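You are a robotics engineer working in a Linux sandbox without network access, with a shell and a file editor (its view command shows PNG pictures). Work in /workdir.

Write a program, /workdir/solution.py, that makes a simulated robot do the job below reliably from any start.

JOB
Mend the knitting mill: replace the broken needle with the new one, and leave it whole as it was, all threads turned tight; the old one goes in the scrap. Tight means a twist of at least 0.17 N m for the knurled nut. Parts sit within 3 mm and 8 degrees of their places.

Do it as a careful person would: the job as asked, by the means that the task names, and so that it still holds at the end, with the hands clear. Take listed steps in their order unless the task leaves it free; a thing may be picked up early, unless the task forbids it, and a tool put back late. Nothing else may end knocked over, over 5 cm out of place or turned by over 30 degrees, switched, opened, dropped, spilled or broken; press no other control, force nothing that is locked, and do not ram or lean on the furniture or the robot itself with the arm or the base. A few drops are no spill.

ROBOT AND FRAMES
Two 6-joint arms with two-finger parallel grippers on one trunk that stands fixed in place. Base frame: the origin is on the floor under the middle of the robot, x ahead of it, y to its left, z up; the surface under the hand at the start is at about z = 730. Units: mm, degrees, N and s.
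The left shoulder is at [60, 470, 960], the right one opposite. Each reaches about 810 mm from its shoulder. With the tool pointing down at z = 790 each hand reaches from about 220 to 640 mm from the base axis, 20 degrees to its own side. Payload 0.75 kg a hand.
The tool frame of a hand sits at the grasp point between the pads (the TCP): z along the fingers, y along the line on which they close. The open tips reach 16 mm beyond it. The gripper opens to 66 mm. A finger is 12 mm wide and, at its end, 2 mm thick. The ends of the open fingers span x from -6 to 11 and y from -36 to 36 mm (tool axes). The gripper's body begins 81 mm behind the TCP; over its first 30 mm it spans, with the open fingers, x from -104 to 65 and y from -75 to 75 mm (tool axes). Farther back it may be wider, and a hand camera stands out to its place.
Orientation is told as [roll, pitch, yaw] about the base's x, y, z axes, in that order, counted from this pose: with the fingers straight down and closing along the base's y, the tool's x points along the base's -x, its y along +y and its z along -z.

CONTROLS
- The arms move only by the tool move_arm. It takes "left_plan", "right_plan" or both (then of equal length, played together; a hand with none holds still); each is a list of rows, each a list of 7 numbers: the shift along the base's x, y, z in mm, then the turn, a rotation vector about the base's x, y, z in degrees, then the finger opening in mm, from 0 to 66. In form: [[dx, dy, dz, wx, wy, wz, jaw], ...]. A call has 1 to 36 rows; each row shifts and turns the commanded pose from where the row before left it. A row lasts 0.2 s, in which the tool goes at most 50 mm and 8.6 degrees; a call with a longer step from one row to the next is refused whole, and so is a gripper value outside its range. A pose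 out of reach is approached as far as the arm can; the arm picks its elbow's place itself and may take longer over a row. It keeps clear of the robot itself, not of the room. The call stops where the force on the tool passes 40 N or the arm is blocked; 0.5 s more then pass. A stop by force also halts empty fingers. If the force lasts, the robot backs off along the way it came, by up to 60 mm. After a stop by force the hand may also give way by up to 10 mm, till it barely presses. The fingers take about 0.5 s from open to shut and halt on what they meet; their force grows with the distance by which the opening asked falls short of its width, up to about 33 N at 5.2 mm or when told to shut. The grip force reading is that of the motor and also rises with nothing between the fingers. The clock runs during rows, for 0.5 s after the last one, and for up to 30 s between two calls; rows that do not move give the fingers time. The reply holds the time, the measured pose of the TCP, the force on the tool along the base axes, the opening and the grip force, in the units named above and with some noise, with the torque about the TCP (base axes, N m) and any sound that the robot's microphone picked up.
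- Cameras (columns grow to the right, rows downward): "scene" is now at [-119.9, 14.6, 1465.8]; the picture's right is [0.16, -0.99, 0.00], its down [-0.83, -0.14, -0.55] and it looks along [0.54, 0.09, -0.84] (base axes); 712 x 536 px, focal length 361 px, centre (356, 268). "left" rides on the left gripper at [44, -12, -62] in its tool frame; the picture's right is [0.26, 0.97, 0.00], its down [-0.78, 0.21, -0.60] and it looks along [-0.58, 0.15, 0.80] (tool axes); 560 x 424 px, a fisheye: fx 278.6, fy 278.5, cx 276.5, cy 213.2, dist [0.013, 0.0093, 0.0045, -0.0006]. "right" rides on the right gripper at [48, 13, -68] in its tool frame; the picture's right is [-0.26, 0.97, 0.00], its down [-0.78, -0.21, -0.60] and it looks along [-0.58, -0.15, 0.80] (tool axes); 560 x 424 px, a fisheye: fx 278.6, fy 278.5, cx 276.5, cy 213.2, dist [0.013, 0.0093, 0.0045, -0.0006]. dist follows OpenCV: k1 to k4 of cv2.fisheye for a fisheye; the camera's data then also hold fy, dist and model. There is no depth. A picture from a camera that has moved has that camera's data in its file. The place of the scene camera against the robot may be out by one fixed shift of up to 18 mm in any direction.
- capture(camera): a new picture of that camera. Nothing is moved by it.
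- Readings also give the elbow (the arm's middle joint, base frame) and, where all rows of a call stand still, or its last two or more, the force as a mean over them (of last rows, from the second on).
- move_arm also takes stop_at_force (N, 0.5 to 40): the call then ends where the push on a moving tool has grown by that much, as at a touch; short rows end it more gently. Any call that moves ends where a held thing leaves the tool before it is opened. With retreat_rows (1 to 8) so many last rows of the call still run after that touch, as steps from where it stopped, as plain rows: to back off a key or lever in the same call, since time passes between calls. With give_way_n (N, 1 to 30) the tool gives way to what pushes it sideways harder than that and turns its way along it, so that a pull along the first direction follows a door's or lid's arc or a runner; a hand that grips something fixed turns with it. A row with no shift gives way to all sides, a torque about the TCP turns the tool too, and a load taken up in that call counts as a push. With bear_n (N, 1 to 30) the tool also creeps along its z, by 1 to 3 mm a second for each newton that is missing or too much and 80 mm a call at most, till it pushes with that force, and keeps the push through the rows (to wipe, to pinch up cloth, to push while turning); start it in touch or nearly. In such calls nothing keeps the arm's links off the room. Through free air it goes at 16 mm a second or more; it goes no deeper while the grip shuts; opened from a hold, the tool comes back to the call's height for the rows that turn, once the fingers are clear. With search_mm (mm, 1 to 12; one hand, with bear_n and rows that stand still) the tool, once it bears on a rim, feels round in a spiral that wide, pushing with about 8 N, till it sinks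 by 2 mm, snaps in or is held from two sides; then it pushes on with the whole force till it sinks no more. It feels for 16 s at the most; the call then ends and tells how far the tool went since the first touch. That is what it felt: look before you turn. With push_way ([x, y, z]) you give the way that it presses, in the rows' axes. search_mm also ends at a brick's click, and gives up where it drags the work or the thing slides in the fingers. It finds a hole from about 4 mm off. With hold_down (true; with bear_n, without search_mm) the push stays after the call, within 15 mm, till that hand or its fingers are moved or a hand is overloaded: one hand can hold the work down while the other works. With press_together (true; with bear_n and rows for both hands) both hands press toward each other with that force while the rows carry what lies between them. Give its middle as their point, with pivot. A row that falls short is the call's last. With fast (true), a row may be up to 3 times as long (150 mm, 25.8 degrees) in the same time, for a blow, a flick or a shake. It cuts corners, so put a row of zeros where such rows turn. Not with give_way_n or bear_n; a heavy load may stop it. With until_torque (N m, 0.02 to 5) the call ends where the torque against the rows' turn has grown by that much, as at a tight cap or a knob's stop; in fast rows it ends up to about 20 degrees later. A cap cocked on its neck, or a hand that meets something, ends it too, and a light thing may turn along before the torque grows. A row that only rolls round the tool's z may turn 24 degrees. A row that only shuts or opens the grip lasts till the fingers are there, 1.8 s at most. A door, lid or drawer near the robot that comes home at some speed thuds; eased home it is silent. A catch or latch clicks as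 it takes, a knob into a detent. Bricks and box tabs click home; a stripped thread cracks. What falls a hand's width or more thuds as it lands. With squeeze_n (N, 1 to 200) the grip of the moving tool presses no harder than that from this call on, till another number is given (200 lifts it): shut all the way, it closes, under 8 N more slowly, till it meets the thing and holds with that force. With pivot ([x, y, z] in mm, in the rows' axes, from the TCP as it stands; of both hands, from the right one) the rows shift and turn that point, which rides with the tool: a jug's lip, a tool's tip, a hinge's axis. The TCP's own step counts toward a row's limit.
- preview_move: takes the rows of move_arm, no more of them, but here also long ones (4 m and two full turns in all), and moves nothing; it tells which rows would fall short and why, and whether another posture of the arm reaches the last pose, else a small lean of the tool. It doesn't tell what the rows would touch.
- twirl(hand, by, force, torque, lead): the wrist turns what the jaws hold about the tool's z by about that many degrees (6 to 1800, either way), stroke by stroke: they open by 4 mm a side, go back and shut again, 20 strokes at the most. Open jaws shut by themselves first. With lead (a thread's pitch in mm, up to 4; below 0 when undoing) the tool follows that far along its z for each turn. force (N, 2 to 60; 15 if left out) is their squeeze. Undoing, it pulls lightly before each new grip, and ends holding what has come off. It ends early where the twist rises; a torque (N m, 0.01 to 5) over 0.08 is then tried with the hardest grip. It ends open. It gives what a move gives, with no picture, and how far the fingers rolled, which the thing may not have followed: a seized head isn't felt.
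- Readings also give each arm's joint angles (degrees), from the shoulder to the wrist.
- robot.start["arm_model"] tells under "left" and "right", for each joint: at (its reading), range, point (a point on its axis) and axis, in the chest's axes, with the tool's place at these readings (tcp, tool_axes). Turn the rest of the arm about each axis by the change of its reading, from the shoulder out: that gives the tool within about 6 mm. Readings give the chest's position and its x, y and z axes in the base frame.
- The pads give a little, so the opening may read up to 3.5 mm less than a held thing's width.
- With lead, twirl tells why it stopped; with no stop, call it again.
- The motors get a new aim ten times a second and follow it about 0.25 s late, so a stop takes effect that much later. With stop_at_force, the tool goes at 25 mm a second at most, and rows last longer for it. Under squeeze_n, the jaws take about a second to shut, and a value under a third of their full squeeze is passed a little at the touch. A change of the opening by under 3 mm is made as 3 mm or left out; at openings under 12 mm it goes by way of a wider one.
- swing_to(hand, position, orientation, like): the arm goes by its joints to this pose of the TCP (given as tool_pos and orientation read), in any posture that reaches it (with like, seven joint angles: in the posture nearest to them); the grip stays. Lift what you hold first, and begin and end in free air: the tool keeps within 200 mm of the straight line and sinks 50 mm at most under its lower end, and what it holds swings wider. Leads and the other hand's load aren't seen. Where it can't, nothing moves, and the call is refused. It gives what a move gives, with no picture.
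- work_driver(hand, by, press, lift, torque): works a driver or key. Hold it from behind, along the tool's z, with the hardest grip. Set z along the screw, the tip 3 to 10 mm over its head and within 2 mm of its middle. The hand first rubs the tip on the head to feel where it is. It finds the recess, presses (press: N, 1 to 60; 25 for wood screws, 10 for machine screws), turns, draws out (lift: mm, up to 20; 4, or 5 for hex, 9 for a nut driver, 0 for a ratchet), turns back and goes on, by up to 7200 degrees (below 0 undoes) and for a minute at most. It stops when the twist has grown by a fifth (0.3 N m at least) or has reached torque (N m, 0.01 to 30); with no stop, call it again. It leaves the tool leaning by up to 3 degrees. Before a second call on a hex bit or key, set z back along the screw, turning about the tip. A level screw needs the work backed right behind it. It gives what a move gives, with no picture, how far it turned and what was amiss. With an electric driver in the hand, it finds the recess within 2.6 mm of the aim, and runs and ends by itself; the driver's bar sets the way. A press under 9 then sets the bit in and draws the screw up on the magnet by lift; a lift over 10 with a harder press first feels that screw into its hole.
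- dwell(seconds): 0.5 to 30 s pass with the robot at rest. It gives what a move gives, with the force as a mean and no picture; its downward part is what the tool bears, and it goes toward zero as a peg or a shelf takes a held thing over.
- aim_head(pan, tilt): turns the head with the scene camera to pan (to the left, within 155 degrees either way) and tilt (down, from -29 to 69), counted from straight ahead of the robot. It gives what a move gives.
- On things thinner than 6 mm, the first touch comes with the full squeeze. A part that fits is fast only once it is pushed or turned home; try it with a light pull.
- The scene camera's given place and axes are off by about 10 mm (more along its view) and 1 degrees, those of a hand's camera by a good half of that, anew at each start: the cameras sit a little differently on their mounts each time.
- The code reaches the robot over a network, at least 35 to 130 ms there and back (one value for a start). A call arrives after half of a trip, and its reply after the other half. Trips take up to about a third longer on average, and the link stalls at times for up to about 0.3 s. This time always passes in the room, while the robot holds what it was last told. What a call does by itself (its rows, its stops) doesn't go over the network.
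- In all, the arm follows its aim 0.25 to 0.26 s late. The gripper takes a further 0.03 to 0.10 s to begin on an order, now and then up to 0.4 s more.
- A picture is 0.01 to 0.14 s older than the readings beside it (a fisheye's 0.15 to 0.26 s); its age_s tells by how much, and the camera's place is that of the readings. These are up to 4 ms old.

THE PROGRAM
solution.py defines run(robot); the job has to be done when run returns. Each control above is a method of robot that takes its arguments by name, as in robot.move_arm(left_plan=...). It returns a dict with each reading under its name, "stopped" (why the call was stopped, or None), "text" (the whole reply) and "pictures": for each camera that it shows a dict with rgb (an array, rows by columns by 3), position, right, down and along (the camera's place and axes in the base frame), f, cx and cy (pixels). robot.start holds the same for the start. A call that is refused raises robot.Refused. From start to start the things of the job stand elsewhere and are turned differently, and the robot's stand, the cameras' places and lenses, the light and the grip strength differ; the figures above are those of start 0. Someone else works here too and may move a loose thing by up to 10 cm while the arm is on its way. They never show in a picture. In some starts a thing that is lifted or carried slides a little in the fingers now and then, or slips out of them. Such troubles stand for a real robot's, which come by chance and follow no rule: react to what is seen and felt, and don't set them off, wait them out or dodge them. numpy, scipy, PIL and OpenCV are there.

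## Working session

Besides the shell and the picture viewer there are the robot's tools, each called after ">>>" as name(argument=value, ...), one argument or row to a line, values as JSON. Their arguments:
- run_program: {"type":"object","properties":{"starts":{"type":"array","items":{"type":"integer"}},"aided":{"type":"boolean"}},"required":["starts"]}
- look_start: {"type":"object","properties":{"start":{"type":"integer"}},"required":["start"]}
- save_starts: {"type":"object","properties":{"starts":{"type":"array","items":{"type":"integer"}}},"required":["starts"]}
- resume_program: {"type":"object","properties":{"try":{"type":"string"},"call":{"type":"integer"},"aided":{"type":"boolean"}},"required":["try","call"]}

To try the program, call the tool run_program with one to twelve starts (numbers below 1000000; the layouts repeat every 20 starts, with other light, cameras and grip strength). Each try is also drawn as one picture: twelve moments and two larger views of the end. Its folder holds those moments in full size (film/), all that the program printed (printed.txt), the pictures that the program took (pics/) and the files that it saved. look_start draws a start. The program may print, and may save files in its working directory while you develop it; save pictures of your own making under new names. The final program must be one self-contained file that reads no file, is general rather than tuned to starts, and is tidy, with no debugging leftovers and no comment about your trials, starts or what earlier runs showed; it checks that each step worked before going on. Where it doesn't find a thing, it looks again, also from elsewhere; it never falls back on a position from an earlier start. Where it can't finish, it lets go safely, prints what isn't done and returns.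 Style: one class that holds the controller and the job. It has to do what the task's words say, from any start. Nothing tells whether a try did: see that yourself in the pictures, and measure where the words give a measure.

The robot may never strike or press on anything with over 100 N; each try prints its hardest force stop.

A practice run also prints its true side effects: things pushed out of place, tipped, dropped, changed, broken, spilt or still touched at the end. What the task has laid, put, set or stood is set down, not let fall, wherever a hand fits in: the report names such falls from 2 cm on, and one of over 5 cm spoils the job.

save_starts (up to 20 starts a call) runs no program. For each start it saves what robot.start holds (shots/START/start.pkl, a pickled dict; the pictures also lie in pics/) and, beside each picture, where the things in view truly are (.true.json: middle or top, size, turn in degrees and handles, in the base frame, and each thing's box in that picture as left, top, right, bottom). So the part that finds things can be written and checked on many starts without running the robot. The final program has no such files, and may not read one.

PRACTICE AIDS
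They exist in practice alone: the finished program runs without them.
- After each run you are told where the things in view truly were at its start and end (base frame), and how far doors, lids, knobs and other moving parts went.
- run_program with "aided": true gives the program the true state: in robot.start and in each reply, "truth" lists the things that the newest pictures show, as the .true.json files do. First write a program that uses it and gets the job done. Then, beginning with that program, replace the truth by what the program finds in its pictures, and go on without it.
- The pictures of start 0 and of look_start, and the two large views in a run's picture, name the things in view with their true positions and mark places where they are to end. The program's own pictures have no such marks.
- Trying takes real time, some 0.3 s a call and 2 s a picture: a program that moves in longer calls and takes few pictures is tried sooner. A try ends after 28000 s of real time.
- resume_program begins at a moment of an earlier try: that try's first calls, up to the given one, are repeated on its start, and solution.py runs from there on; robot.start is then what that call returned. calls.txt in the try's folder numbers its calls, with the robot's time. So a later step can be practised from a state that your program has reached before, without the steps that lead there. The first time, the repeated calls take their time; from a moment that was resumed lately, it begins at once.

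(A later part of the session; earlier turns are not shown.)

```bash
cd /workdir && cat src/a_geo.py src/b_parts.py
```

```text
"""Mend the knitting mill: strip it down to the needles, swap the broken one and build it up again.

Lengths are in mm and angles in degrees. A pose is a 4 x 4 matrix. The shapes of the parts are fitted to the
edges in the pictures, and a Kalman filter turns these fits into the true poses of the arms and the parts.
"""
from itertools import product
from types import SimpleNamespace as Record

import cv2
import numpy as np
from scipy import ndimage
from scipy.spatial import ConvexHull
from scipy.spatial.transform import Rotation

HANDS = ("left", "right")
TABLE_Z = 730.0
UP = np.array([0.0, 0.0, 1.0])


# Poses

def turn(axis, angle):
    """Pose that turns about the x, y or z axis."""
    i = "xyz".index(axis)
    j, k = (i + 1) % 3, (i + 2) % 3
    T = np.eye(4)
    T[j, j] = T[k, k] = np.cos(np.radians(angle))
    T[k, j] = np.sin(np.radians(angle))
    T[j, k] = -T[k, j]
    return T


def pose(position, rotation=None):
    T = np.eye(4)
    T[:3, 3] = position
    if rotation is not None:
        T[:3, :3] = rotation
    return T


def flat(x, y, z, yaw=0.0):
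    return pose((x, y, z)) @ turn("z", yaw)


def heading(T):
    return np.degrees(np.arctan2(T[1, 0], T[0, 0]))


def inv(T):
    return pose(-T[:3, :3].T @ T[:3, 3], T[:3, :3].T)


def put(T, points):
    return np.asarray(points, float) @ T[:3, :3].T + T[:3, 3]


def twist(d):
    """Pose, or stack of poses, from shifts and rotation vectors."""
    d = np.asarray(d, float)
    T = np.tile(np.eye(4), (*d.shape[:-1], 1, 1))
    T[..., :3, 3] = d[..., :3]
    T[..., :3, :3] = Rotation.from_rotvec(d[..., 3:], degrees=True).as_matrix()
    return T


def untwist(T):
    return np.r_[T[:3, 3], Rotation.from_matrix(T[:3, :3]).as_rotvec(degrees=True)]


def gap(A, B):
    """Shift and turn, in the base's axes, that lead from pose A to pose B."""
    return untwist(pose(B[:3, 3] - A[:3, 3], B[:3, :3] @ A[:3, :3].T))


def moved(T, d):
    """Pose T shifted and turned by d in the base's axes."""
    return pose(T[:3, 3] + d[:3], twist(d)[:3, :3] @ T[:3, :3])


def raised(T, height):
    return pose((0, 0, height)) @ T


def norm(v):
    return np.linalg.norm(v, axis=-1)


def unit(v):
    return v / np.maximum(norm(v), 1e-9)[..., None]


# Arms: joints are waist, shoulder, elbow, forearm roll, wrist pitch and wrist roll

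SHOULDER = {"left": np.array([60.0, 470.0, 960.0]), "right": np.array([60.0, -470.0, 960.0])}
UPPER_ARM, FOREARM, WRIST, CRANK = 305.94, 300.0, 199.7, 11.31
JOINT_LOW = np.array([-170, -60, 24, -150, 8, -170])
JOINT_HIGH = np.array([170, 66, 150, 150, 122, 170])
STIFFNESS = np.array([0.75, 2.1, 1.8, 0.175, 0.65, 0.175])  # N m a degree
DOWN = turn("y", 180)


def partner(hand):
    return HANDS[hand == "left"]


def bearing(hand, point):
    return np.degrees(np.arctan2(*(point - SHOULDER[hand])[1::-1]))


def forward(hand, q):
    T = pose(SHOULDER[hand]) @ turn("z", q[0]) @ turn("y", q[1] + CRANK) @ pose((0, 0, UPPER_ARM))
    T = T @ turn("y", q[2] - CRANK) @ pose((0, 0, FOREARM))
    return T @ turn("z", q[3]) @ turn("y", q[4]) @ turn("z", q[5]) @ pose((0, 0, WRIST))


def inverse(hand, T):
    """Joint angles for a pose of the tool; the arm is stretched towards one that is too far."""
    w = T[:3, 3] - WRIST * T[:3, 2] - SHOULDER[hand]
    bend = np.arccos(np.clip((w @ w - UPPER_ARM ** 2 - FOREARM ** 2) / (2 * UPPER_ARM * FOREARM), -1, 1))
    lean = np.arctan2(norm(w[:2]), w[2]) - np.arctan2(FOREARM * np.sin(bend), UPPER_ARM + FOREARM * np.cos(bend))
    waist, lean, bend = np.degrees([np.arctan2(w[1], w[0]), lean, bend])
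    R = inv(turn("z", waist) @ turn("y", lean + bend)) @ T
    wrist = np.degrees([np.arctan2(R[1, 2], R[0, 2]), np.arccos(np.clip(R[2, 2], -1, 1)), np.arctan2(R[2, 1], -R[2, 0])])
    return np.r_[waist, lean - CRANK, bend + CRANK, wrist]


def lags(q):
    """How far weight and friction keep each joint behind its aim, when it turns backwards and when forwards."""
    load = np.sin(np.radians([q[1] + CRANK, q[1] + q[2]])).sum()
    return np.array([[-0.13, -0.6 - 1.28 * load, -0.68, -0.08, -0.2, -0.2], [0.13, 0.35 - 0.38 * load, 0.08, 0.08, 0.07, 0.2]])


def leeway(q):
    """Degrees to the nearest joint limit."""
    return min((q - JOINT_LOW).min(), (JOINT_HIGH - q).min())


def jacobian(hand, q, point):
    """Motion of a point of the tool, and turn of the tool, for one degree of each joint."""
    T = forward(hand, q) @ pose(point)
    return np.array([gap(T, forward(hand, q + d) @ pose(point)) for d in 0.01 * np.eye(6)]).T / 0.01


# Shapes: lists of convex solids and upright tubes

GREEN, PINK, PURPLE, TEAL, CREAM, WHITE, ORANGE, BLACK, WOOD, RED, STEEL, FINGER = range(12)


def hull(colour, corners, edges=None):
    """Convex solid; edges lists the corner pairs that show in pictures, all of them by default."""
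    V = np.asarray(corners, float)
    planes = ConvexHull(V).equations
    planes = planes[np.unique(planes.round(5), axis=0, return_index=True)[1]]
    if edges is None:
        on = np.abs(V @ planes[:, :3].T + planes[:, 3]) < 1e-3
        edges = [(i, j) for i in range(len(V)) for j in range(i) if (on[i] & on[j]).sum() >= 2]
    centre = (V.min(0) + V.max(0)) / 2
    return Record(colour=colour, planes=planes, corners=V, lines=V[np.array(edges, int).reshape(-1, 2)],
                  centre=centre, radius=norm(V - centre).max())


def prism(colour, outline, z0, z1, T=np.eye(4), edges=None):
    return hull(colour, put(T, [(x, y, z) for z in (z0, z1) for x, y in outline]), edges)


def box(colour, x0, x1, half_width, z0, z1, T=np.eye(4), edges=None):
    return prism(colour, [(x0, -half_width), (x1, -half_width), (x1, half_width), (x0, half_width)], z0, z1, T, edges)


def tube(colour, x, y, r0, r1, z0, z1, shows=True):
    a = np.linspace(0, 2 * np.pi, 97 if r1 > 30 else 33)
    rims = np.array([np.c_[x + r * np.cos(a), y + r * np.sin(a), 0 * a + z] for r in (r0, r1) if r for z in (z0, z1)])
    lines = np.stack([rims[:, :-1], rims[:, 1:]], 2).reshape(-1, 2, 3)
    return Record(colour=colour, planes=None, r0=r0, r1=r1, z0=z0, z1=z1, corners=lines[::2, 0],
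                  lines=lines if shows else lines[:0], centre=np.array([x, y, (z0 + z1) / 2]),
                  radius=np.hypot(r1, (z1 - z0) / 2))


def along(lines, counts):
    """Points spread over line segments, about so many on each, and their tangents."""
    ends = np.cumsum(counts)
    at = np.arange(0.5, ends[-1])
    i = np.searchsorted(ends, at)
    span = lines[i, 1] - lines[i, 0]
    return lines[i, 1] - span * ((ends[i] - at) / counts[i])[:, None], unit(span)


def skin(solids):
    """Points along the edges of the solids."""
    lines = np.concatenate([s.lines for s in solids])
    return np.concatenate([along(lines, norm(lines[:, 1] - lines[:, 0]) / 4)[0]] + [s.corners for s in solids])


def distance(solids, points, least):
    """About how far the nearest of the points is from the solids, if under least; below zero inside."""
    for s in solids:
        P = points[norm(points - s.centre) - s.radius < least]
        if not len(P):
            continue
        if s.planes is not None:
            least = min(least, (P @ s.planes[:, :3].T + s.planes[:, 3]).max(1).min())
        else:
            r = norm(P[:, :2] - s.centre[:2])
            least = min(least, np.max([r - s.r1, (s.r0 or -99) - r, s.z0 - P[:, 2], P[:, 2] - s.z1], 0).min())
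    return least


def strike(s, origin, rays):
    """Distance and normal where rays meet a solid."""
    with np.errstate(all="ignore"):
        if s.planes is not None:
            slope = rays @ s.planes[:, :3].T
            t = -(s.planes[:, :3] @ origin + s.planes[:, 3]) / slope
            entries = np.where(slope < 0, t, -np.inf)
            enter, leave = entries.max(1), np.where(slope > 0, t, np.inf).min(1)
            return np.where((0 < enter) & (enter < leave), enter, np.inf), s.planes[entries.argmax(1), :3]
        q = origin - s.centre * [1, 1, 0]
        a, b, c = norm(rays[:, :2]) ** 2, rays[:, :2] @ q[:2], q[:2] @ q[:2]
        t = np.c_[(-b - np.sqrt(b * b - a * (c - s.r1 ** 2))) / a, (-b + np.sqrt(b * b - a * (c - s.r0 ** 2))) / a,
                  (s.z0 - q[2]) / rays[:, 2], (s.z1 - q[2]) / rays[:, 2]]
        P = q + t[..., None] * rays[:, None]
        r, z = norm(P[..., :2]), P[..., 2]
        t = np.where((t > 0) & (r > s.r0 - 1e-4) & (r < s.r1 + 1e-4) & (z > s.z0 - 1e-4) & (z < s.z1 + 1e-4), t, np.inf)
        i, k = np.arange(len(rays)), t.argmin(1)
        normal = np.where((k < 2)[:, None], unit(P[i, k] * [1, 1, 0]), UP) * np.array([1, -1, -1, 1])[k, None]
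        return t[i, k], normal


def cast(scene, rays):
    """Depth, colour, normal and scene index of what the rays meet; a scene lists solids with their pose."""
    depth, colour = np.full(len(rays), np.inf), np.full(len(rays), GREEN)
    normal, owner = np.zeros((len(rays), 3)), np.full(len(rays), len(scene))
    for index, (solids, T) in enumerate(scene):
        origin, local = inv(T)[:3, 3], rays @ T[:3, :3]
        for s in solids:
            v = s.centre - origin
            beyond = v @ v - s.radius ** 2
            i = np.flatnonzero(local @ v > (np.sqrt(beyond) if beyond > 0 else -np.inf))
            if len(i):
                t, n = strike(s, origin, local[i])
                nearer = t < depth[i]
                i = i[nearer]
                depth[i], colour[i], normal[i], owner[i] = t[nearer], s.colour, n[nearer] @ T[:3, :3].T, index
    return depth, colour, normal, owner


def needle_shape(colour):
    """Origin at the foot of the shank, x towards the butt."""
    solids = [box(colour, -4, 4, 2.45, 0, 52.3), box(colour, -4, -0.9, 2.45, 52.3, 72), box(colour, 4, 12, 2.45, 29, 33.5)]
    return solids + ([box(colour, -0.9, 3.5, 2.45, 64, 72)] if colour == WHITE else [])


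def mill_shape(empty_slot=None):
    """Origin on the table under the middle of the ring, x towards the yarn guide."""
    cylinder = [63.4 * turn("z", a)[:2, 0] for a in range(15, 360, 30)]
    solids = [tube(PURPLE, 0, 0, 68, 78.4, 0, 84), plate(CREAM, cylinder, 10, 78), box(PURPLE, 87.2, 109, 10.8, 58, 84)]
    for side in (-1, 1):
        solids += [box(PURPLE, 75, 105.7, 12.7, 63.5, 84, turn("z", 90 * side)),
                   tube(STEEL, 0, 94 * side, 0, 3, 84, 99, False)]
    return solids + [hull(WHITE, put(slot_pose(k), s.corners)) for k in range(12) if k != empty_slot
                     for s in needle_shape(WHITE)]


def ring_shape():
    lugs = [box(PINK, 75, 106, 13, 0, 6, turn("z", a)) for a in (90, 270)]
    tabs = [box(PINK, 71.3, 76.8, 13.6, 6, 27.5, turn("z", a)) for a in (40, 220)]
    return [tube(PINK, 0, 0, 56.6, 80, 0, 6)] + lugs + tabs


def nut_shape():
    return [tube(BLACK, 0, 0, 0, 11.5, 11.5, 20), tube(BLACK, 0, 0, 0, 7.5, 0, 11.5)]


def guide_shape():
    return [box(TEAL, -7.6, 7.6, 7.6, 20.3, 62), box(TEAL, -6.1, 6.1, 6.1, 0, 20.3),
            box(TEAL, -34, -7.6, 5.7, 47.8, 55), tube(TEAL, -34, 0, 2.8, 7, 47.8, 55)]


def rounded(half_length, half_width, radius):
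    corner = [(half_length - radius + radius * np.cos(a), half_width - radius + radius * np.sin(a))
              for a in np.radians([0, 30, 60, 90])]
    return [(sx * x, sy * y) for sx, sy in ((1, 1), (-1, 1), (-1, -1), (1, -1)) for x, y in corner[::sx * sy]]


def plate(colour, outline, z0, z1):
    n = len(outline)
    return prism(colour, outline, z0, z1, edges=[(k + i, k + (i + 1) % n) for k in (0, n) for i in range(n)])


def stand_shape():
    return [plate(WOOD, rounded(40, 30, 8), 0, 7.5), box(WOOD, -11, 11, 9.5, 7.5, 28, edges=[])]


def tray_shape():
    outer, inner = rounded(63.4, 43.8, 11), rounded(60.4, 40.8, 8)
    walls = [prism(RED, [outer[i - 1], outer[i], inner[i], inner[i - 1]], 0, 27, edges=[(0, 1), (4, 5)])
             for i in range(len(outer))]
    return [prism(RED, inner, 0, 3, edges=[])] + walls


def finger_shape(opening):
    solids = []
    for side in (-1, 1):
        blade = [(8.4, 0, 16), (8.4, 1.84, 16), (-1.45, -0.08, 15.8), (-26.9, 7.06, -54), (18.4, 6.28, -38),
                 (18.9, 26, -38), (-23.9, 22, -54), (-0.95, 2.84, 14.8)]
        knuckle = [(x, y, z) for y in (6.5, 27.5) for x, z in
                   ((19.8, -38), (24.8, -43), (26.3, -50), (25.3, -56), (19.8, -60), (-27.2, -58), (-27.2, -53))]
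        root = [(x, y, z) for x in (-18, 20) for y in (7, 28) for z in (-95, -58)]
        for corners, edges in ((blade, [(0, 2), (2, 3), (1, 5), (0, 4)]), (knuckle, []), (root, [])):
            solids.append(hull(FINGER, (np.array(corners) + [0, opening / 2, 0]) * [1, side, 1], edges))
    return solids


def palm_shape():
    return [box(FINGER, -24, 30, 75, -122, -81), box(FINGER, -32, 36, 36, -215, -81),
            box(FINGER, -106, -24, 23, -136, -94), box(FINGER, 26, 66, 26, -92, -60)]


def slot_pose(k):
    return turn("z", 30 * k) @ pose((50, 0, 50))


def grasp(point, yaw, lean):
    """Pose of a tool that points down at a point, leaning back from the direction yaw."""
    return flat(*point, yaw) @ turn("y", -lean) @ DOWN


def corners_of(shape):
    return np.concatenate([s.corners for s in shape])


def lying(shape, tilt, spin):
    """Pose in which a shape touches a level surface, its top tilted towards x, so that it falls flat round the origin."""
    T, corners = turn("y", tilt) @ turn("z", spin), corners_of(shape)
    return pose((-corners[:, 2].max() / 2 * (tilt % 180 > 0), 0, -put(T, corners)[:, 2].min())) @ T


def pinch(point, yaw, lean):
    """Like grasp, but with the ends of the fingers at the point."""
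    return grasp(point, yaw, lean) @ pose((-3.5, 0, -16))


def pinches(rests, heights, floor):
    """Grasps of a fallen part at these heights of its axis, with the ends of the fingers just over the table."""
    grasps = []
    for rest, z, yaw, lean in product(rests, heights, (0, 180), (-35, 0, 35)):
        G = pinch(put(rest, (0, 0, z)), yaw, lean)
        grasps.append(inv(rest) @ G @ pose((0, 0, (floor - put(G, FINGERS)[:, 2].min()) / G[2, 2])))
    return grasps


def side_grasps(heights):
    """Grasps that leave the top of a part to the other hand."""
    return [pinch((0, 0, z), yaw, lean) @ pose((0, 0, 5))
            for z, yaw, lean in product(heights, (0, 180), (90, -90, 135, -135))]


def make_things():
    """Each thing with its shape, its ways to rest on the table and the turn after which it looks the same.

    A part also has its grasps for fitting it, spare ones, pinches that take it off the table when it has fallen, its
    widths in these and the opening of the fingers for it, and the poses in which it may be let go, each with the rest that follows. Over its seat it has the height at which
    it is clear of all else, that of the seat's mouth, and one at which it has surely found the mouth.
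    """
    def thing(shape, rests=(np.eye(4),), period=360, tilts=(), spare=(), pinches=(), **part):
        lays = [(rest, rest) for rest in rests]
        lays += [(lying(shape, tilt, spin), rests[spin < 0]) for tilt in tilts for spin in (90, -90, 0, -180)]
        return Record(shape=shape, rests=rests, period=period, lays=lays, spare=spare, pinches=pinches,
                      parent=None, T=None, seats=[], last=None, **part)

    things = {"mill": thing(mill_shape()), "stand": thing(stand_shape(), period=180), "tray": thing(tray_shape(), period=180)}
    rests = [lying(guide_shape(), 90, spin) for spin in (90, -90)]
    things["guide"] = thing(guide_shape(), rests, tilts=(62, 45), widths=[12, 15], opening=28, clear=20, mouth=20, inside=15,
                            grasps=[grasp((0, 0, 54), yaw, lean) for yaw in (0, 180) for lean in range(-16, 50, 8)],
                            spare=side_grasps([8, 27]), pinches=pinches(rests, [10, 40], 4))
    things["ring"] = thing(ring_shape(), period=180, widths=[5], opening=13, clear=38, mouth=15, inside=7,
                           grasps=[turn("z", tab) @ grasp((74, 0, 28), yaw, lean)
                                   for tab in (220, 40) for yaw in (90, -90) for lean in range(0, 50, 8)])
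    rests = [lying(nut_shape(), tilt, 0) for tilt in (0, 90, 180)]
    for name in NUTS:
        things[name] = thing(nut_shape(), rests, period=30, widths=[14.5, 22], opening=38, clear=9, mouth=9, inside=6.5,
                             grasps=[grasp((0, 0, 24), yaw, 0) for yaw in range(0, 360, 30)],
                             spare=[pinch((0, 0, 7), yaw, 180) for yaw in range(0, 360, 30)],
                             pinches=pinches(rests[1:2], [3], 3))
    for name, colour in (("old needle", ORANGE), ("new needle", WHITE)):
        shape = needle_shape(colour)
        rests = [lying(shape, 90, spin) for spin in (90, -90)]
        grasps = [grasp((0, 0, 58), yaw, lean) for yaw in (0, 180) for lean in range(-16, 60, 8)]
        things[name] = thing(shape, rests, tilts=(90, 62, 45, 30), widths=[4.5, 7.5], opening=16, clear=28, mouth=28, inside=22,
                             grasps=grasps + [pinch((0, 0, 44), yaw, lean) for yaw in (90, -90) for lean in range(-24, 33, 8)],
                             spare=side_grasps([9, 26]), pinches=pinches(rests, [14, 44], 1))
    return things


FINGERS = corners_of(finger_shape(0))
NUTS = ("left nut", "right nut")
HOME = {"ring": pose((0, 0, 84)), "left nut": pose((0, 94, 90)), "right nut": pose((0, -94, 90)),
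        "guide": pose((98, 0, 64))}
IN_STAND = pose((0, 0, 8))
PLATFORM = [box(FINGER, -200, 185, 600, 760, 836)]
PITCH, THREAD, STROKE = 1.0, 6.0, 165
HOLD = 11.0  # N, with which a hand holds the mill down
TIGHT = 0.32  # N m at the wrist, which leaves room for the friction there
CELL = 5.0
GRID = [np.arange(190, 761, CELL), np.arange(-560, 561, CELL)]
FIT_NOISE = np.array([0.15, 0.15, 0.15, 0.1, 0.1, 0.1])
FAIR_FIT, GOOD_FIT, SURE_FIT = 0.38, 0.5, 0.65
```

>>> run_program(
  starts=[2,5,19,0],
  aided=true,
)

```text
start 2: the program ran to its end; ended at 96 s after 57 calls; force stops 0; side effects: mill ring is still touched; picture: runs/029_start2/film.png
truly, at the start (base frame, mm): knitting mill middle [287.0, -87.0, 779.0], turned -39.0 degrees; needle middle [327.0, -124.0, 816.0], turned -39.0 degrees; needle middle [338.0, -98.0, 816.0], turned -9.0 degrees; needle middle [336.0, -70.0, 816.0], turned 21.0 degrees; needle middle [320.0, -48.0, 816.0], turned 51.0 degrees; needle middle [294.0, -36.0, 816.0], turned 81.0 degrees; needle middle [266.0, -39.0, 816.0], turned 111.0 degrees; needle middle [244.0, -55.0, 816.0], turned 141.0 degrees; needle middle [232.0, -80.0, 816.0], turned 171.0 degrees; needle middle [507.0, -274.0, 774.0], turned -101.0 degrees; needle middle [251.0, -131.0, 816.0], turned -129.0 degrees; needle middle [276.0, -143.0, 816.0], turned -99.0 degrees; needle middle [304.0, -140.0, 816.0], turned -69.0 degrees; needle ring middle [285.0, -89.0, 828.0], turned -39.0 degrees; yarn guide middle [337.0, -26.0, 825.0], turned -39.0 degrees; knurled nut middle [213.0, -30.0, 830.0], turned -39.0 degrees
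truly, at the end (base frame, mm): knitting mill middle [287.0, -86.0, 779.0], turned -40.0 degrees; needle middle [326.0, -123.0, 816.0], turned -40.0 degrees; needle middle [338.0, -98.0, 816.0], turned -10.0 degrees; needle middle [335.0, -70.0, 816.0], turned 20.0 degrees; needle middle [319.0, -47.0, 816.0], turned 50.0 degrees; needle middle [294.0, -35.0, 816.0], turned 80.0 degrees; needle middle [266.0, -38.0, 816.0], turned 110.0 degrees; needle middle [243.0, -54.0, 816.0], turned 140.0 degrees; needle middle [232.0, -80.0, 816.0], turned 170.0 degrees; needle middle [507.0, -274.0, 774.0], turned -101.0 degrees; needle middle [250.0, -130.0, 816.0], turned -130.0 degrees; needle middle [276.0, -142.0, 816.0], turned -100.0 degrees; needle middle [304.0, -139.0, 816.0], turned -70.0 degrees; needle ring middle [285.0, -89.0, 828.0], turned -40.0 degrees; yarn guide middle [337.0, -26.0, 825.0], turned -40.0 degrees; knurled nut middle [213.0, -29.0, 830.0], turned -51.0 degrees
Traceback (most recent call last):
  File "solution.py", line 1720, in run
    try: script(m)
         ~~~~~~^^^
  File "solution.py", line 1738, in script
    m.regrip(hand,name,0); m.true('mill','nut'); steps(hand,10,-1.0)
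    ~~~~~~~~^^^^^^^^^^^^^
  File "solution.py", line 1294, in regrip
    raise Trouble("the mill has moved")
<run_path>.Trouble: the mill has moved

start 5: the program ran to its end; ended at 96 s after 59 calls; force stops 0; side effects: none; picture: runs/029_start5/film.png
truly, at the start (base frame, mm): knitting mill middle [310.0, -34.0, 779.0], turned -97.0 degrees; needle middle [299.0, -87.0, 816.0], turned -97.0 degrees; needle middle [327.0, -84.0, 816.0], turned -67.0 degrees; needle middle [349.0, -67.0, 816.0], turned -37.0 degrees; needle middle [360.0, -41.0, 816.0], turned -7.0 degrees; needle middle [356.0, -13.0, 816.0], turned 23.0 degrees; needle middle [339.0, 9.0, 816.0], turned 53.0 degrees; needle middle [314.0, 20.0, 816.0], turned 83.0 degrees; needle middle [286.0, 16.0, 816.0], turned 113.0 degrees; needle middle [482.0, -296.0, 774.0], turned -83.0 degrees; needle middle [253.0, -27.0, 816.0], turned 173.0 degrees; needle middle [257.0, -55.0, 816.0], turned -157.0 degrees; needle middle [274.0, -77.0, 816.0], turned -127.0 degrees; needle ring middle [307.0, -34.0, 828.0], turned -97.0 degrees; yarn guide middle [387.0, -44.0, 825.0], turned -97.0 degrees; knurled nut middle [319.0, 59.0, 830.0], turned -97.0 degrees
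truly, at the end (base frame, mm): knitting mill middle [309.0, -34.0, 779.0], turned -98.0 degrees; needle middle [298.0, -87.0, 816.0], turned -98.0 degrees; needle middle [326.0, -84.0, 816.0], turned -68.0 degrees; needle middle [348.0, -67.0, 816.0], turned -38.0 degrees; needle middle [360.0, -41.0, 816.0], turned -8.0 degrees; needle middle [356.0, -14.0, 816.0], turned 22.0 degrees; needle middle [340.0, 9.0, 816.0], turned 52.0 degrees; needle middle [314.0, 20.0, 816.0], turned 82.0 degrees; needle middle [286.0, 17.0, 816.0], turned 112.0 degrees; needle middle [482.0, -296.0, 774.0], turned -83.0 degrees; needle middle [253.0, -25.0, 816.0], turned 172.0 degrees; needle middle [256.0, -53.0, 816.0], turned -159.0 degrees; needle middle [273.0, -76.0, 816.0], turned -128.0 degrees; needle ring middle [306.0, -34.0, 828.0], turned -98.0 degrees; yarn guide middle [387.0, -46.0, 825.0], turned -98.0 degrees; knurled nut middle [320.0, 59.0, 830.0], turned -115.0 degrees
Traceback (most recent call last):
  File "solution.py", line 1720, in run
    try: script(m)
         ~~~~~~^^^
  File "solution.py", line 1738, in script
    m.regrip(hand,name,0); m.true('mill','nut'); steps(hand,10,-1.0)
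    ~~~~~~~~^^^^^^^^^^^^^
  File "solution.py", line 1294, in regrip
    raise Trouble("the mill has moved")
<run_path>.Trouble: the mill has moved

start 19: the program ran to its end; ended at 94 s after 59 calls; force stops 0; side effects: mill ring is still touched; picture: runs/029_start19/film.png
truly, at the start (base frame, mm): knitting mill middle [392.0, 88.0, 779.0], turned -118.0 degrees; needle middle [364.0, 42.0, 816.0], turned -118.0 degrees; needle middle [391.0, 36.0, 816.0], turned -88.0 degrees; needle middle [418.0, 44.0, 816.0], turned -58.0 degrees; needle middle [437.0, 64.0, 816.0], turned -28.0 degrees; needle middle [443.0, 92.0, 816.0], turned 2.0 degrees; needle middle [435.0, 118.0, 816.0], turned 32.0 degrees; needle middle [415.0, 137.0, 816.0], turned 62.0 degrees; needle middle [387.0, 143.0, 816.0], turned 92.0 degrees; needle middle [494.0, -178.0, 774.0], turned -91.0 degrees; needle middle [342.0, 115.0, 816.0], turned 152.0 degrees; needle middle [335.0, 87.0, 816.0], turned -178.0 degrees; needle middle [344.0, 61.0, 816.0], turned -148.0 degrees; needle ring middle [389.0, 90.0, 828.0], turned -118.0 degrees; yarn guide middle [461.0, 52.0, 825.0], turned -118.0 degrees; knurled nut middle [433.0, 173.0, 830.0], turned -118.0 degrees
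truly, at the end (base frame, mm): knitting mill middle [392.0, 88.0, 779.0], turned -118.0 degrees; needle middle [364.0, 42.0, 816.0], turned -118.0 degrees; needle middle [391.0, 35.0, 816.0], turned -87.0 degrees; needle middle [437.0, 65.0, 816.0], turned -28.0 degrees; needle middle [434.0, 118.0, 816.0], turned 32.0 degrees; needle middle [414.0, 138.0, 816.0], turned 62.0 degrees; needle middle [387.0, 143.0, 816.0], turned 93.0 degrees; needle middle [494.0, -178.0, 774.0], turned -91.0 degrees; needle middle [341.0, 115.0, 816.0], turned 152.0 degrees; needle middle [335.0, 88.0, 816.0], turned -178.0 degrees; needle middle [343.0, 61.0, 816.0], turned -148.0 degrees; needle ring middle [389.0, 90.0, 828.0], turned -118.0 degrees; yarn guide middle [461.0, 52.0, 825.0], turned -118.0 degrees; knurled nut middle [433.0, 173.0, 830.0], turned -130.0 degrees; knurled nut middle [345.0, 6.0, 830.0], turned -118.0 degrees; broken needle middle [360.0, 135.0, 816.0], turned 122.0 degrees
Traceback (most recent call last):
  File "solution.py", line 1720, in run
    try: script(m)
         ~~~~~~^^^
  File "solution.py", line 1738, in script
    m.regrip(hand,name,0); m.true('mill','nut'); steps(hand,10,-1.0)
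    ~~~~~~~~^^^^^^^^^^^^^
  File "solution.py", line 1294, in regrip
    raise Trouble("the mill has moved")
<run_path>.Trouble: the mill has moved

start 0: the program ran to its end; ended at 99 s after 59 calls; force stops 0; side effects: none; picture: runs/029_start0/film.png
truly, at the start (base frame, mm): knitting mill middle [319.0, 18.0, 779.0], turned -95.0 degrees; needle middle [311.0, -35.0, 816.0], turned -95.0 degrees; needle middle [339.0, -30.0, 816.0], turned -65.0 degrees; needle middle [360.0, -12.0, 816.0], turned -35.0 degrees; needle middle [369.0, 14.0, 816.0], turned -5.0 degrees; needle middle [364.0, 42.0, 816.0], turned 25.0 degrees; needle middle [346.0, 63.0, 816.0], turned 55.0 degrees; needle middle [320.0, 72.0, 816.0], turned 85.0 degrees; needle middle [292.0, 67.0, 816.0], turned 115.0 degrees; needle middle [473.0, -269.0, 774.0], turned -82.0 degrees; needle middle [262.0, 23.0, 816.0], turned 175.0 degrees; needle middle [267.0, -5.0, 816.0], turned -155.0 degrees; needle middle [285.0, -26.0, 816.0], turned -125.0 degrees; needle ring middle [315.0, 19.0, 828.0], turned -95.0 degrees; yarn guide middle [397.0, 12.0, 825.0], turned -95.0 degrees; knurled nut middle [323.0, 112.0, 830.0], turned -95.0 degrees
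truly, at the end (base frame, mm): knitting mill middle [317.0, 19.0, 779.0], turned -95.0 degrees; needle middle [310.0, -34.0, 816.0], turned -95.0 degrees; needle middle [337.0, -29.0, 816.0], turned -65.0 degrees; needle middle [358.0, -12.0, 816.0], turned -37.0 degrees; needle middle [368.0, 15.0, 816.0], turned -5.0 degrees; needle middle [363.0, 42.0, 816.0], turned 25.0 degrees; needle middle [345.0, 63.0, 816.0], turned 54.0 degrees; needle middle [319.0, 73.0, 816.0], turned 85.0 degrees; needle middle [292.0, 68.0, 816.0], turned 115.0 degrees; needle middle [473.0, -269.0, 774.0], turned -82.0 degrees; needle middle [261.0, 23.0, 816.0], turned 175.0 degrees; needle middle [265.0, -3.0, 816.0], turned -155.0 degrees; needle middle [283.0, -25.0, 816.0], turned -125.0 degrees; needle ring middle [314.0, 19.0, 828.0], turned -95.0 degrees; yarn guide middle [395.0, 12.0, 825.0], turned -95.0 degrees; knurled nut middle [322.0, 113.0, 830.0], turned -111.0 degrees
Traceback (most recent call last):
  File "solution.py", line 1720, in run
    try: script(m)
         ~~~~~~^^^
  File "solution.py", line 1738, in script
    m.regrip(hand,name,0); m.true('mill','nut'); steps(hand,10,-1.0)
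    ~~~~~~~~^^^^^^^^^^^^^
  File "solution.py", line 1294, in regrip
    raise Trouble("the mill has moved")
<run_path>.Trouble: the mill has moved
```

```bash
cd /workdir && cat src/c_vis.py src/d_core.py
```

```text
# Pictures

def tones(rgb):
    """Brightness, redness and blueness, all logarithmic."""
    x = np.log(np.asarray(rgb, np.float32) + 20)
    return np.stack([x.mean(-1), x[..., 0] - x[..., 1], x[..., 2] - x[..., 1]], -1)


TABLE_RGB = np.array([75, 104, 86])
TONE = np.float32([(4.66, -.26, -.16), (5.2, .25, .07), (4.4, .33, .26), (4.75, -.62, -.06), (4.95, -.05, -.15),
                   (5.2, -.05, -.09), (4.7, .14, -.56), (4.35, -.07, -.03), (5, .09, -.35), (4.48, .59, -.14),
                   (5.2, -.08, -.05), (4.15, -.05, -.06)])
SPREAD = np.float32([(.6, .11, .08), (.6, .12, .07), (.55, .16, .14), (.55, .19, .08), (.7, .07, .07), (.5, .07, .07),
                     (.55, .09, .19), (.45, .07, .07), (.5, .08, .12), (.5, .2, .09), (.7, .08, .08), (.5, .07, .07)])


def likeness(tone, colour):
    return (1 + (((tone - TONE[colour]) / SPREAD[colour]) ** 2).sum(-1) / 6) ** -3


def project(lens, P):
    if "dist" in lens:
        r = np.maximum(norm(P[..., :2]), 1e-6)
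        a = np.arctan2(r, P[..., 2])
        scale = a * np.polyval([*lens["dist"][::-1], 1], a * a) / r
    else:
        scale = 1 / np.maximum(P[..., 2], 1e-6)
    return P[..., :2] * scale[..., None] * [lens["f"], lens.get("fy", lens["f"])] + [lens["cx"], lens["cy"]]


def rays_through(lens, pixels):
    xy = (pixels - [lens["cx"], lens["cy"]]) / [lens["f"], lens.get("fy", lens["f"])]
    if "dist" not in lens:
        return unit(np.c_[xy, np.ones(len(xy))])
    a = r = norm(xy)
    for _ in range(5):
        a = r / np.polyval([*lens["dist"][::-1], 1], a * a)
    return np.c_[unit(xy) * np.sin(a)[:, None], np.cos(a)]


def in_view(shot, P):
    size = np.array(shot.rgb.shape[1::-1])
    off = np.abs(project(shot.lens, P) - size / 2)
    return (P[..., 2] > 5) & (off < size / 2 - 5).all(-1) & (norm(off) < (300 if "dist" in shot.lens else np.inf))


def sample(image, pixels):
    return cv2.remap(image, np.float32(pixels), None, cv2.INTER_LINEAR, borderMode=cv2.BORDER_REPLICATE)


def colour_map(shot, colour, blur):
    """How well each pixel matches a colour, compared with the colour that suits it best."""
    if shot.likeness is None:
        tone = tones(cv2.GaussianBlur(shot.rgb, (0, 0), 0.8))
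        every = np.array([likeness(tone, c) for c in range(len(TONE))])
        shot.likeness = every / (every.max(0) + 0.05)
    return cv2.GaussianBlur(shot.likeness[colour], (0, 0), blur)


def outline(shot, own, T, others, spacing=4.0):
    """Samples of the visible edges of a thing at pose T: its points, their pixels, normals and side colours."""
    lens, eye, lines = shot.lens, inv(T)[:3, 3], []
    for solids, inner in own:
        for s in solids:
            lines.append(put(inner, s.lines))
            if s.planes is None and len(s.lines):
                v = (put(inv(inner), eye) - s.centre)[:2]
                a = np.arctan2(v[1], v[0]) + np.array([-1, 1]) * np.arccos(min(1, s.r1 / norm(v)))
                sides = s.centre[:2] + s.r1 * np.c_[np.cos(a), np.sin(a)]
                lines.append(put(inner, [[(*xy, s.z0), (*xy, s.z1)] for xy in sides]))
    lines = np.concatenate(lines)
    P, tangent = along(lines, norm(lines[:, 1] - lines[:, 0]) / norm(lines.mean(1) - eye) * lens["f"] / spacing)
    C = put(T, P)
    far, pixels = norm(C), project(lens, C)
    tangent = project(lens, put(T, P + 0.2 * tangent)) - pixels
    keep = in_view(shot, C) & (norm(tangent) * far / lens["f"] > 0.05)
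    P, far, pixels, normal = P[keep], far[keep], pixels[keep], unit(tangent[keep])[:, ::-1] * [-1, 1]
    probes = pixels + np.array([-1.3, -0.08, 0.08, 1.3])[:, None, None] * normal
    scene = [(solids, T @ inner) for solids, inner in own] + others
    depth, colour, facing, owner = [x.reshape(4, len(P), *x.shape[1:])
                                    for x in cast(scene, rays_through(lens, probes.reshape(-1, 2)))]
    slack = 0.6 + 0.004 * far
    seen = ((np.abs(depth[1:3] - far) < slack) & (owner[1:3] < len(own))).any(0) & (depth[1:3].min(0) > far - slack)
    seen &= (colour[0] == colour[1]) & (colour[2] == colour[3])
    seen &= (colour[1] != colour[2]) | ((facing[1] * facing[2]).sum(1) < 0.7)
    seen &= ~np.isin(colour[1:3], (BLACK, FINGER)).all(0)
    return Record(points=P[seen], pixels=pixels[seen], normal=normal[seen], a=colour[1, seen], b=colour[2, seen])


def match(shot, edge, reach):
    """Offset along each sample's normal to the likeliest edge in the picture, and a weight for it."""
    t = np.arange(-reach - 2, reach + 2.01, 0.5)
    line = edge.pixels[:, None] + t[:, None] * edge.normal[:, None]
    profile = np.mean([sample(shot.rgb, line + k * edge.normal[:, None, ::-1] * [1, -1]) for k in (-1.2, 0, 1.2)], 0)
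    tone, a, b = tones(profile), edge.a[:, None], edge.b[:, None]
    before, after = tone[:, :-8], tone[:, 8:]
    slope = norm(profile[:, 6:-2] + profile[:, 5:-3] - profile[:, 3:-5] - profile[:, 2:-6])
    like = np.maximum(likeness(before, a), 0.15 * (a == GREEN)) * np.maximum(likeness(after, b), 0.15 * (b == GREEN))
    right_way = (a == b) | (((after - before) * (TONE[b] - TONE[a]) * [1, 6, 6]).sum(-1) > 0)
    peak = slope >= ndimage.maximum_filter1d(slope, 3, mode="constant", cval=np.inf)
    faint = 6 + 0.22 * np.exp((before + after)[..., 0] / 2)
    score = peak * right_way * np.sqrt(like) * slope ** 2 / (slope ** 2 + faint ** 2)
    t, i = t[4:-4], np.arange(len(line))
    k = (score * np.exp(-0.5 * (t / reach) ** 2)).argmax(1).clip(1, len(t) - 2)
    lo, mid, hi = slope[i, k - 1], slope[i, k], slope[i, k + 1]
    offset = t[k] + 0.5 * np.clip(0.5 * (lo - hi) / np.minimum(lo - 2 * mid + hi, -1e-6), -1, 1)
    return offset, np.clip(2.5 * score[i, k], 0, 1) * (score[i, k] > 0.05) * np.where(edge.a == edge.b, 0.4, 1)


def refine(shot, own, T, others, prior, cov, reaches=(7, 4, 2.5, 2.5)):
    """Fit a thing's pose to the edges; share tells what part of its outline the picture confirms."""
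    stiff = np.linalg.inv(cov)
    for reach in reaches:
        edge = outline(shot, own, T, others, 4.0 if reach > 3 else 3.0)
        border = edge.a != edge.b
        if border.sum() < 8:
            return Record(T=T, share=0.0, score=0.0)
        offset, weight = match(shot, edge, reach)
        goal = edge.pixels + offset[:, None] * edge.normal
        for scale in (0.6, 0.4, 0.3, 0.3):
            pixels = project(shot.lens, put(T, edge.points))
            J = np.array([((project(shot.lens, put(T @ D, edge.points)) - pixels) * edge.normal).sum(1)
                          for D in twist(1e-3 * np.eye(6))]).T / 1e-3
            rest = ((goal - pixels) * edge.normal).sum(1)
            w = weight / (1 + (rest / (scale * reach)) ** 2) ** 2 / (0.4 * reach) ** 2
            info, pull = J.T @ (J * w[:, None]), J.T @ (w * rest)
            step = np.linalg.solve(info + stiff, pull - stiff @ untwist(inv(prior) @ T))
            T = T @ twist(step)
    good = (weight > 0.2) & (np.abs(rest) < 0.8 + 0.2 * shot.lens["f"] / norm(put(T, edge.points)))
    return Record(T=T, share=good[border].mean(), score=rate(shot, edge, T[None], 1.5)[0], info=info,
                  pull=pull - info @ step, points=edge.points[border], good=good[border])


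def rate(shot, edge, poses, width):
    """How well the colours on both sides of the edge samples agree with each of the poses; rare colours count more."""
    i = np.flatnonzero(edge.a != edge.b)
    pair = np.minimum(edge.a[i], edge.b[i]) * len(TONE) + np.maximum(edge.a[i], edge.b[i])
    i = i[np.argsort(pair, kind="stable")]
    ends = np.cumsum(np.bincount(pair)[np.sort(pair)] ** -0.5)
    i = i[np.searchsorted(ends, np.linspace(0, ends[-1], min(2 * len(i), 180)))]
    a, b, score = edge.a[i], edge.b[i], np.zeros(len(poses))
    pixels = project(shot.lens, edge.points[i] @ poses[:, :3, :3].transpose(0, 2, 1) + poses[:, None, :3, 3])
    for colour in set(a) | set(b):
        if (colour, width) not in shot.maps:
            shot.maps[colour, width] = colour_map(shot, colour, 0.6 * width)
        image, k = shot.maps[colour, width], (a == colour) | (b == colour)
        side = np.where(a[k] == colour, -width, width)[:, None] * edge.normal[i[k]]
        contrast = sample(image, pixels[:, k] + side) - sample(image, pixels[:, k] - side)
        score += contrast.sum(1) * (0.4 if colour == GREEN else 1)
    return score / len(i)


def search(shot, own, T, others, cov, rng):
    """Narrow a cloud of poses round T down to the one whose outline suits the colours best."""
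    edge = outline(shot, own, T, others)
    if (edge.a != edge.b).sum() < 8:
        return T
    cloud = rng.multivariate_normal(np.zeros(6), cov, 2500)
    best = T
    for width in (5, 4, 3, 2, 2):
        order = np.argsort(-rate(shot, edge, T @ twist(cloud), width))
        best, elite = T @ twist(cloud[order[0]]), cloud[order[:25]]
        scatter = rng.multivariate_normal(np.zeros(6), 0.6 * np.cov(elite.T) + 0.01 * cov, 700)
        cloud = np.r_[elite, elite[rng.integers(0, 10, 700)] + scatter]
    return best


class Trouble(Exception):
    """A step didn't work out."""


class Mender:
    """The controller and the job."""

    def __init__(self, robot):
        self.robot, self.reply = robot, robot.start
        self.rng = np.random.default_rng(0)
        self.arms = {hand: Record(command=self.read(hand), offset=np.zeros(6), way=np.zeros(6), jaw=66.0,
                                  lags=np.zeros((2, 6)), adrift=True) for hand in HANDS}
        self.eyes = {hand: inv(self.read(hand)) @ self.given(robot.start["pictures"][hand]) for hand in HANDS}
        self.eyes["scene"] = np.eye(4)
        self.gains = {camera: np.ones(3) for camera in self.eyes}
        self.things = make_things()
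        self.slot = self.latest = self.table = None
        self.sheet = np.full(len(GRID[1]) - 1, 600.0)
        keys = [("arm", hand) for hand in HANDS] + [("eye", camera) for camera in self.eyes]
        keys += [("thing", name) for name in self.things]
        self.block = {key: slice(6 * i, 6 * i + 6) for i, key in enumerate(keys)}
        self.cov = np.zeros((6 * len(keys),) * 2)
        for hand in HANDS:
            self.doubt("arm", hand, [1.5, 1.5, 1.5, 2.5, 2, 2])
            self.doubt("eye", hand, [4, 4, 9, 0.5, 0.5, 0.5])
        self.doubt("eye", "scene", [12, 12, 20, 1, 1, 1])

    # What is known

    @staticmethod
    def given(picture):
        U, _, V = np.linalg.svd(np.c_[picture["right"], picture["down"], picture["along"]])
        return pose(picture["position"], U @ V)

    def read(self, hand):
        turned = Rotation.from_euler("xyz", self.reply[hand + "_orientation"], degrees=True).as_matrix()
        return pose(self.reply[hand + "_tool_pos"], turned) @ DOWN

    def joints(self, hand):
        return inverse(hand, self.read(hand))

    def opening(self, hand):
        return self.reply[hand + "_opening"]

    def where(self, name):
        """True pose of a hand's tool or of a thing."""
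        if name in HANDS:
            return forward(name, self.joints(name) + self.arms[name].offset)
        thing = self.things[name]
        return self.where(thing.parent) @ thing.T if thing.parent else thing.T

    def known(self, name):
        return name in (None, *HANDS) or self.things[name].T is not None and self.known(self.things[name].parent)

    def parts_on(self, parent):
        return [name for name, thing in self.things.items() if thing.parent == parent and thing.T is not None]

    def doubt(self, kind, name, sigma, frame=np.eye(4)):
        """Allow for unknown shifts and turns of this size, along and about the axes of a frame."""
        J = np.array([untwist(frame @ D @ inv(frame)) for D in twist(0.01 * np.diag(sigma))]).T / 0.01
        self.cov[self.block[kind, name], self.block[kind, name]] += J @ J.T

    def settle(self, name, parent, T, sigma=np.zeros(6)):
        """Note where a thing is now: on the table (no parent), in a hand or on another thing."""
        thing, block = self.things[name], self.block["thing", name]
        thing.parent, thing.T = parent, T
        self.cov[block], self.cov[:, block] = 0, 0
        self.doubt("thing", name, sigma)

    def loosen(self, name, shift, angle):
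        """Allow for a thing having slid on the table, between the pads or in its seat."""
        thing = self.things[name]
        if thing.parent is None:
            self.doubt("thing", name, [shift, shift, 0, 0, 0, angle], pose((0, 0, 0), thing.T[:3, :3].T))
        elif thing.parent in HANDS:
            self.doubt("thing", name, np.outer([shift, angle], [0.25, 0.25, 0.25]).ravel() * [1, 0.3, 1, 1, 4, 1], inv(thing.T))
        else:
            self.doubt("thing", name, np.repeat([shift / 4, angle / 2], 3))

    def nudge(self, key, d):
        kind, name = key
        if kind == "arm":
            self.arms[name].offset = self.arms[name].offset + d
        elif kind == "eye":
            self.eyes[name] = self.eyes[name] @ twist(d)
        else:
            self.things[name].T = self.things[name].T @ twist(d)

    def viewpoint(self, shot):
        return (self.where(shot.camera) if shot.camera in HANDS else shot.given) @ self.eyes[shot.camera]

    def seen_from(self, shot, name):
        return inv(self.viewpoint(shot)) @ self.where(name)

    def sensitivity(self, shot, name):
        """Change of a thing's pose in a picture with each of the unknowns."""
        keys, link = {("eye", shot.camera), ("arm", shot.camera)}, name
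        while link:
            keys.add(("arm" if link in HANDS else "thing", link))
            link = None if link in HANDS else self.things[link].parent
        back, J = inv(self.seen_from(shot, name)), np.zeros((6, len(self.cov)))
        for key in sorted(keys & set(self.block)):
            for k, d in enumerate(0.01 * np.eye(6)):
                self.nudge(key, d)
                J[:, self.block[key].start + k] = untwist(back @ self.seen_from(shot, name)) / 0.01
                self.nudge(key, -d)
        return J

    def expected(self, shot, name):
        J = self.sensitivity(shot, name)
        return self.seen_from(shot, name), J @ self.cov @ J.T + np.diag(FIT_NOISE ** 2)

    def fuse(self, shot, name, fit):
        """Iterated Kalman update with a fitted pose."""
        soften = np.linalg.inv(np.eye(6) + fit.info * FIT_NOISE ** 2)
        info, pull, done = soften @ fit.info, soften @ fit.pull, np.zeros(len(self.cov))
        for _ in range(3):
            J = self.sensitivity(shot, name)
            gain = self.cov @ J.T @ np.linalg.inv(np.eye(6) + info @ J @ self.cov @ J.T)
            total = gain @ (pull - info @ (untwist(inv(fit.T) @ self.seen_from(shot, name)) - J @ done))
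            for key, block in self.block.items():
                if total[block].any():
                    self.nudge(key, total[block] - done[block])
            done = total
        self.cov -= gain @ info @ J @ self.cov
        self.cov = (self.cov + self.cov.T) / 2

    # Seeing

    def capture(self, camera):
        return self.develop(camera, self.robot.capture(camera=camera)["pictures"][camera])

    def develop(self, camera, picture):
        """Balance a picture's colours on the green table."""
        shot = Record(camera=camera, lens=picture, given=self.given(picture), rgb=np.float32(picture["rgb"]),
                      likeness=None, maps={})
        C = put(inv(self.viewpoint(shot)), np.mgrid[280:600:8, -300:400:8, TABLE_Z:TABLE_Z + 1].reshape(3, -1).T)
        C = C[in_view(shot, C)]
        C = C[cast(self.split(shot, None)[1], unit(C))[1] == GREEN]
        if len(C) > 150:
            rgb = sample(cv2.blur(shot.rgb, (5, 5)), project(picture, C)[None])[0]
            green = -tones(rgb)[:, 1:].sum(1)
            self.gains[camera] = TABLE_RGB / np.median(rgb[green >= np.percentile(green, 80) - 0.15], 0).clip(5)
        shot.rgb = shot.rgb * np.float32(self.gains[camera])
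        return shot

    def split(self, shot, name):
        """The shapes that move with a thing, in its frame, and all other shapes, in the camera's frame."""
        back = inv(self.viewpoint(shot))
        shapes = {hand: finger_shape(self.opening(hand)) + palm_shape() * (hand != shot.camera) for hand in HANDS}
        shapes.update({n: thing.shape for n, thing in self.things.items()})
        own = [(shapes.pop(name), np.eye(4))] if name else []
        if name in self.things:
            own += [(shapes.pop(part), self.things[part].T) for part in self.parts_on(name)]
        return own, [(shape, back @ self.where(n)) for n, shape in shapes.items() if self.known(n)]

    def measure(self, shot, name, T, cov):
        """Best fit of a thing near the pose T in the camera's frame."""
        own, others = self.split(shot, name)
        fit = refine(shot, own, T, others, T, cov)
        corners = corners_of(own[0][0])[::3]
        jitter = T @ twist(self.rng.multivariate_normal(np.zeros(6), cov, 12))
        spread = np.mean([norm(project(shot.lens, put(D, corners)) - project(shot.lens, put(T, corners))) for D in jitter])
        if spread > 3 and fit.share < 0.8:
            other = refine(shot, own, search(shot, own, T, others, cov, self.rng), others, T, cov)
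            fit = max(fit, other, key=lambda f: f.score)
        return fit

    def sight(self, shot, name):
        """Find a thing near where it is thought to be, and learn from that; gives the fit or None."""
        T, cov = self.expected(shot, name)
        fit = self.measure(shot, name, T, cov)
        jump = untwist(inv(T) @ fit.T)
        far = jump @ np.linalg.solve(cov, jump) > 30
        if name in self.things and (fit.share < SURE_FIT or far):
            before = self.cov.copy()
            self.loosen(name, 12, 7)
            wider = self.measure(shot, name, *self.expected(shot, name))
            if wider.share > GOOD_FIT and (wider.share > fit.share + 0.1 or far):
                fit = wider
            else:
                self.cov = before
        if fit.share < FAIR_FIT:
            return None
        self.fuse(shot, name, fit)
        return fit

    def spot(self, shot, name, headings=()):
        """Find a thing anywhere on the table, in any way that it can rest."""
        thing, eye = self.things[name], self.viewpoint(shot)
        own, others = self.split(shot, name)
        colour = PINK if name == "mill" and "ring" in self.parts_on(name) else thing.shape[0].colour
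        marks = np.concatenate([put(T, s.corners) for shape, T in own for s in shape if s.colour == colour])
        middle, size = (marks.min(0) + marks.max(0)) / 2, np.ptp(marks, axis=0)
        rests = [pose(-put(rest, middle) * [1, 1, 0]) @ rest for rest in thing.rests]
        plane = np.moveaxis(np.mgrid[170:680:3.0, -520:560:3.0, 0:1], 0, -1)[:, :, 0]
        C = put(inv(eye), plane + UP * (TABLE_Z + put(rests[-1], middle)[2]))
        hidden = cast(others + [(PLATFORM, inv(eye))], unit(C.reshape(-1, 3)))[1].reshape(C.shape[:2]) != GREEN
        hidden |= plane[..., 0] > np.interp(plane[..., 1], GRID[1][1:], self.sheet)
        image = sample(colour_map(shot, colour, 0.5), project(shot.lens, C))
        image *= in_view(shot, C) & ~ndimage.binary_dilation(hidden)
        width = np.median(size) / 9 + 1
        blob = np.subtract(*[ndimage.gaussian_filter(image, k * width, mode="constant") for k in (1, 2.5)])
        peaks = np.argwhere((blob == ndimage.maximum_filter(blob, int(3 * width))) & (blob > 0.03))

        def sweep(point, span, keep):
            """Fits for the best few of all rests and headings round a point of the table."""
            place = inv(eye) @ pose(point)
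            shifts = twist(np.mgrid[-span:span:11j, -span:span:11j, 0:1, 0:1, 0:1, -12:12:5j].reshape(6, -1).T)
            guesses = []
            for rest in rests:
                for yaw in headings or range(0, thing.period if abs(rest[2, 2]) > 0.9 else 360, 30):
                    edge = outline(shot, own, place @ turn("z", yaw) @ rest, others)
                    if (edge.a != edge.b).sum() >= 8:
                        cloud = place @ turn("z", yaw) @ shifts @ rest
                        score = rate(shot, edge, cloud, 2)
                        guesses.append((score.max(), cloud[score.argmax()], rest))
            for _, T, rest in sorted(guesses, key=lambda g: -g[0])[:keep]:
                self.settle(name, None, eye @ T)
                self.loosen(name, 4, 5)
                yield self.measure(shot, name, *self.expected(shot, name)), rest

        fits = [f for i, j in sorted(peaks, key=lambda p: -blob[tuple(p)])[:3]
                for f in sweep(plane[i, j] + UP * TABLE_Z, 8 + size.max() / 6, 1)]
        if fits:
            fit, rest = max(fits, key=lambda f: f[0].score)
            fits += sweep(np.r_[(eye @ fit.T @ inv(rest))[:2, 3], TABLE_Z], 8, 4)
            fit, rest = max(fits, key=lambda f: f[0].score)
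        if not fits or fit.share < GOOD_FIT:
            thing.T = None
            return False
        place = eye @ fit.T @ inv(rest)
        self.settle(name, None, flat(*place[:2, 3], TABLE_Z, heading(place)) @ rest)
        self.loosen(name, 30, 20)
        self.fuse(shot, name, fit)
        return True
```

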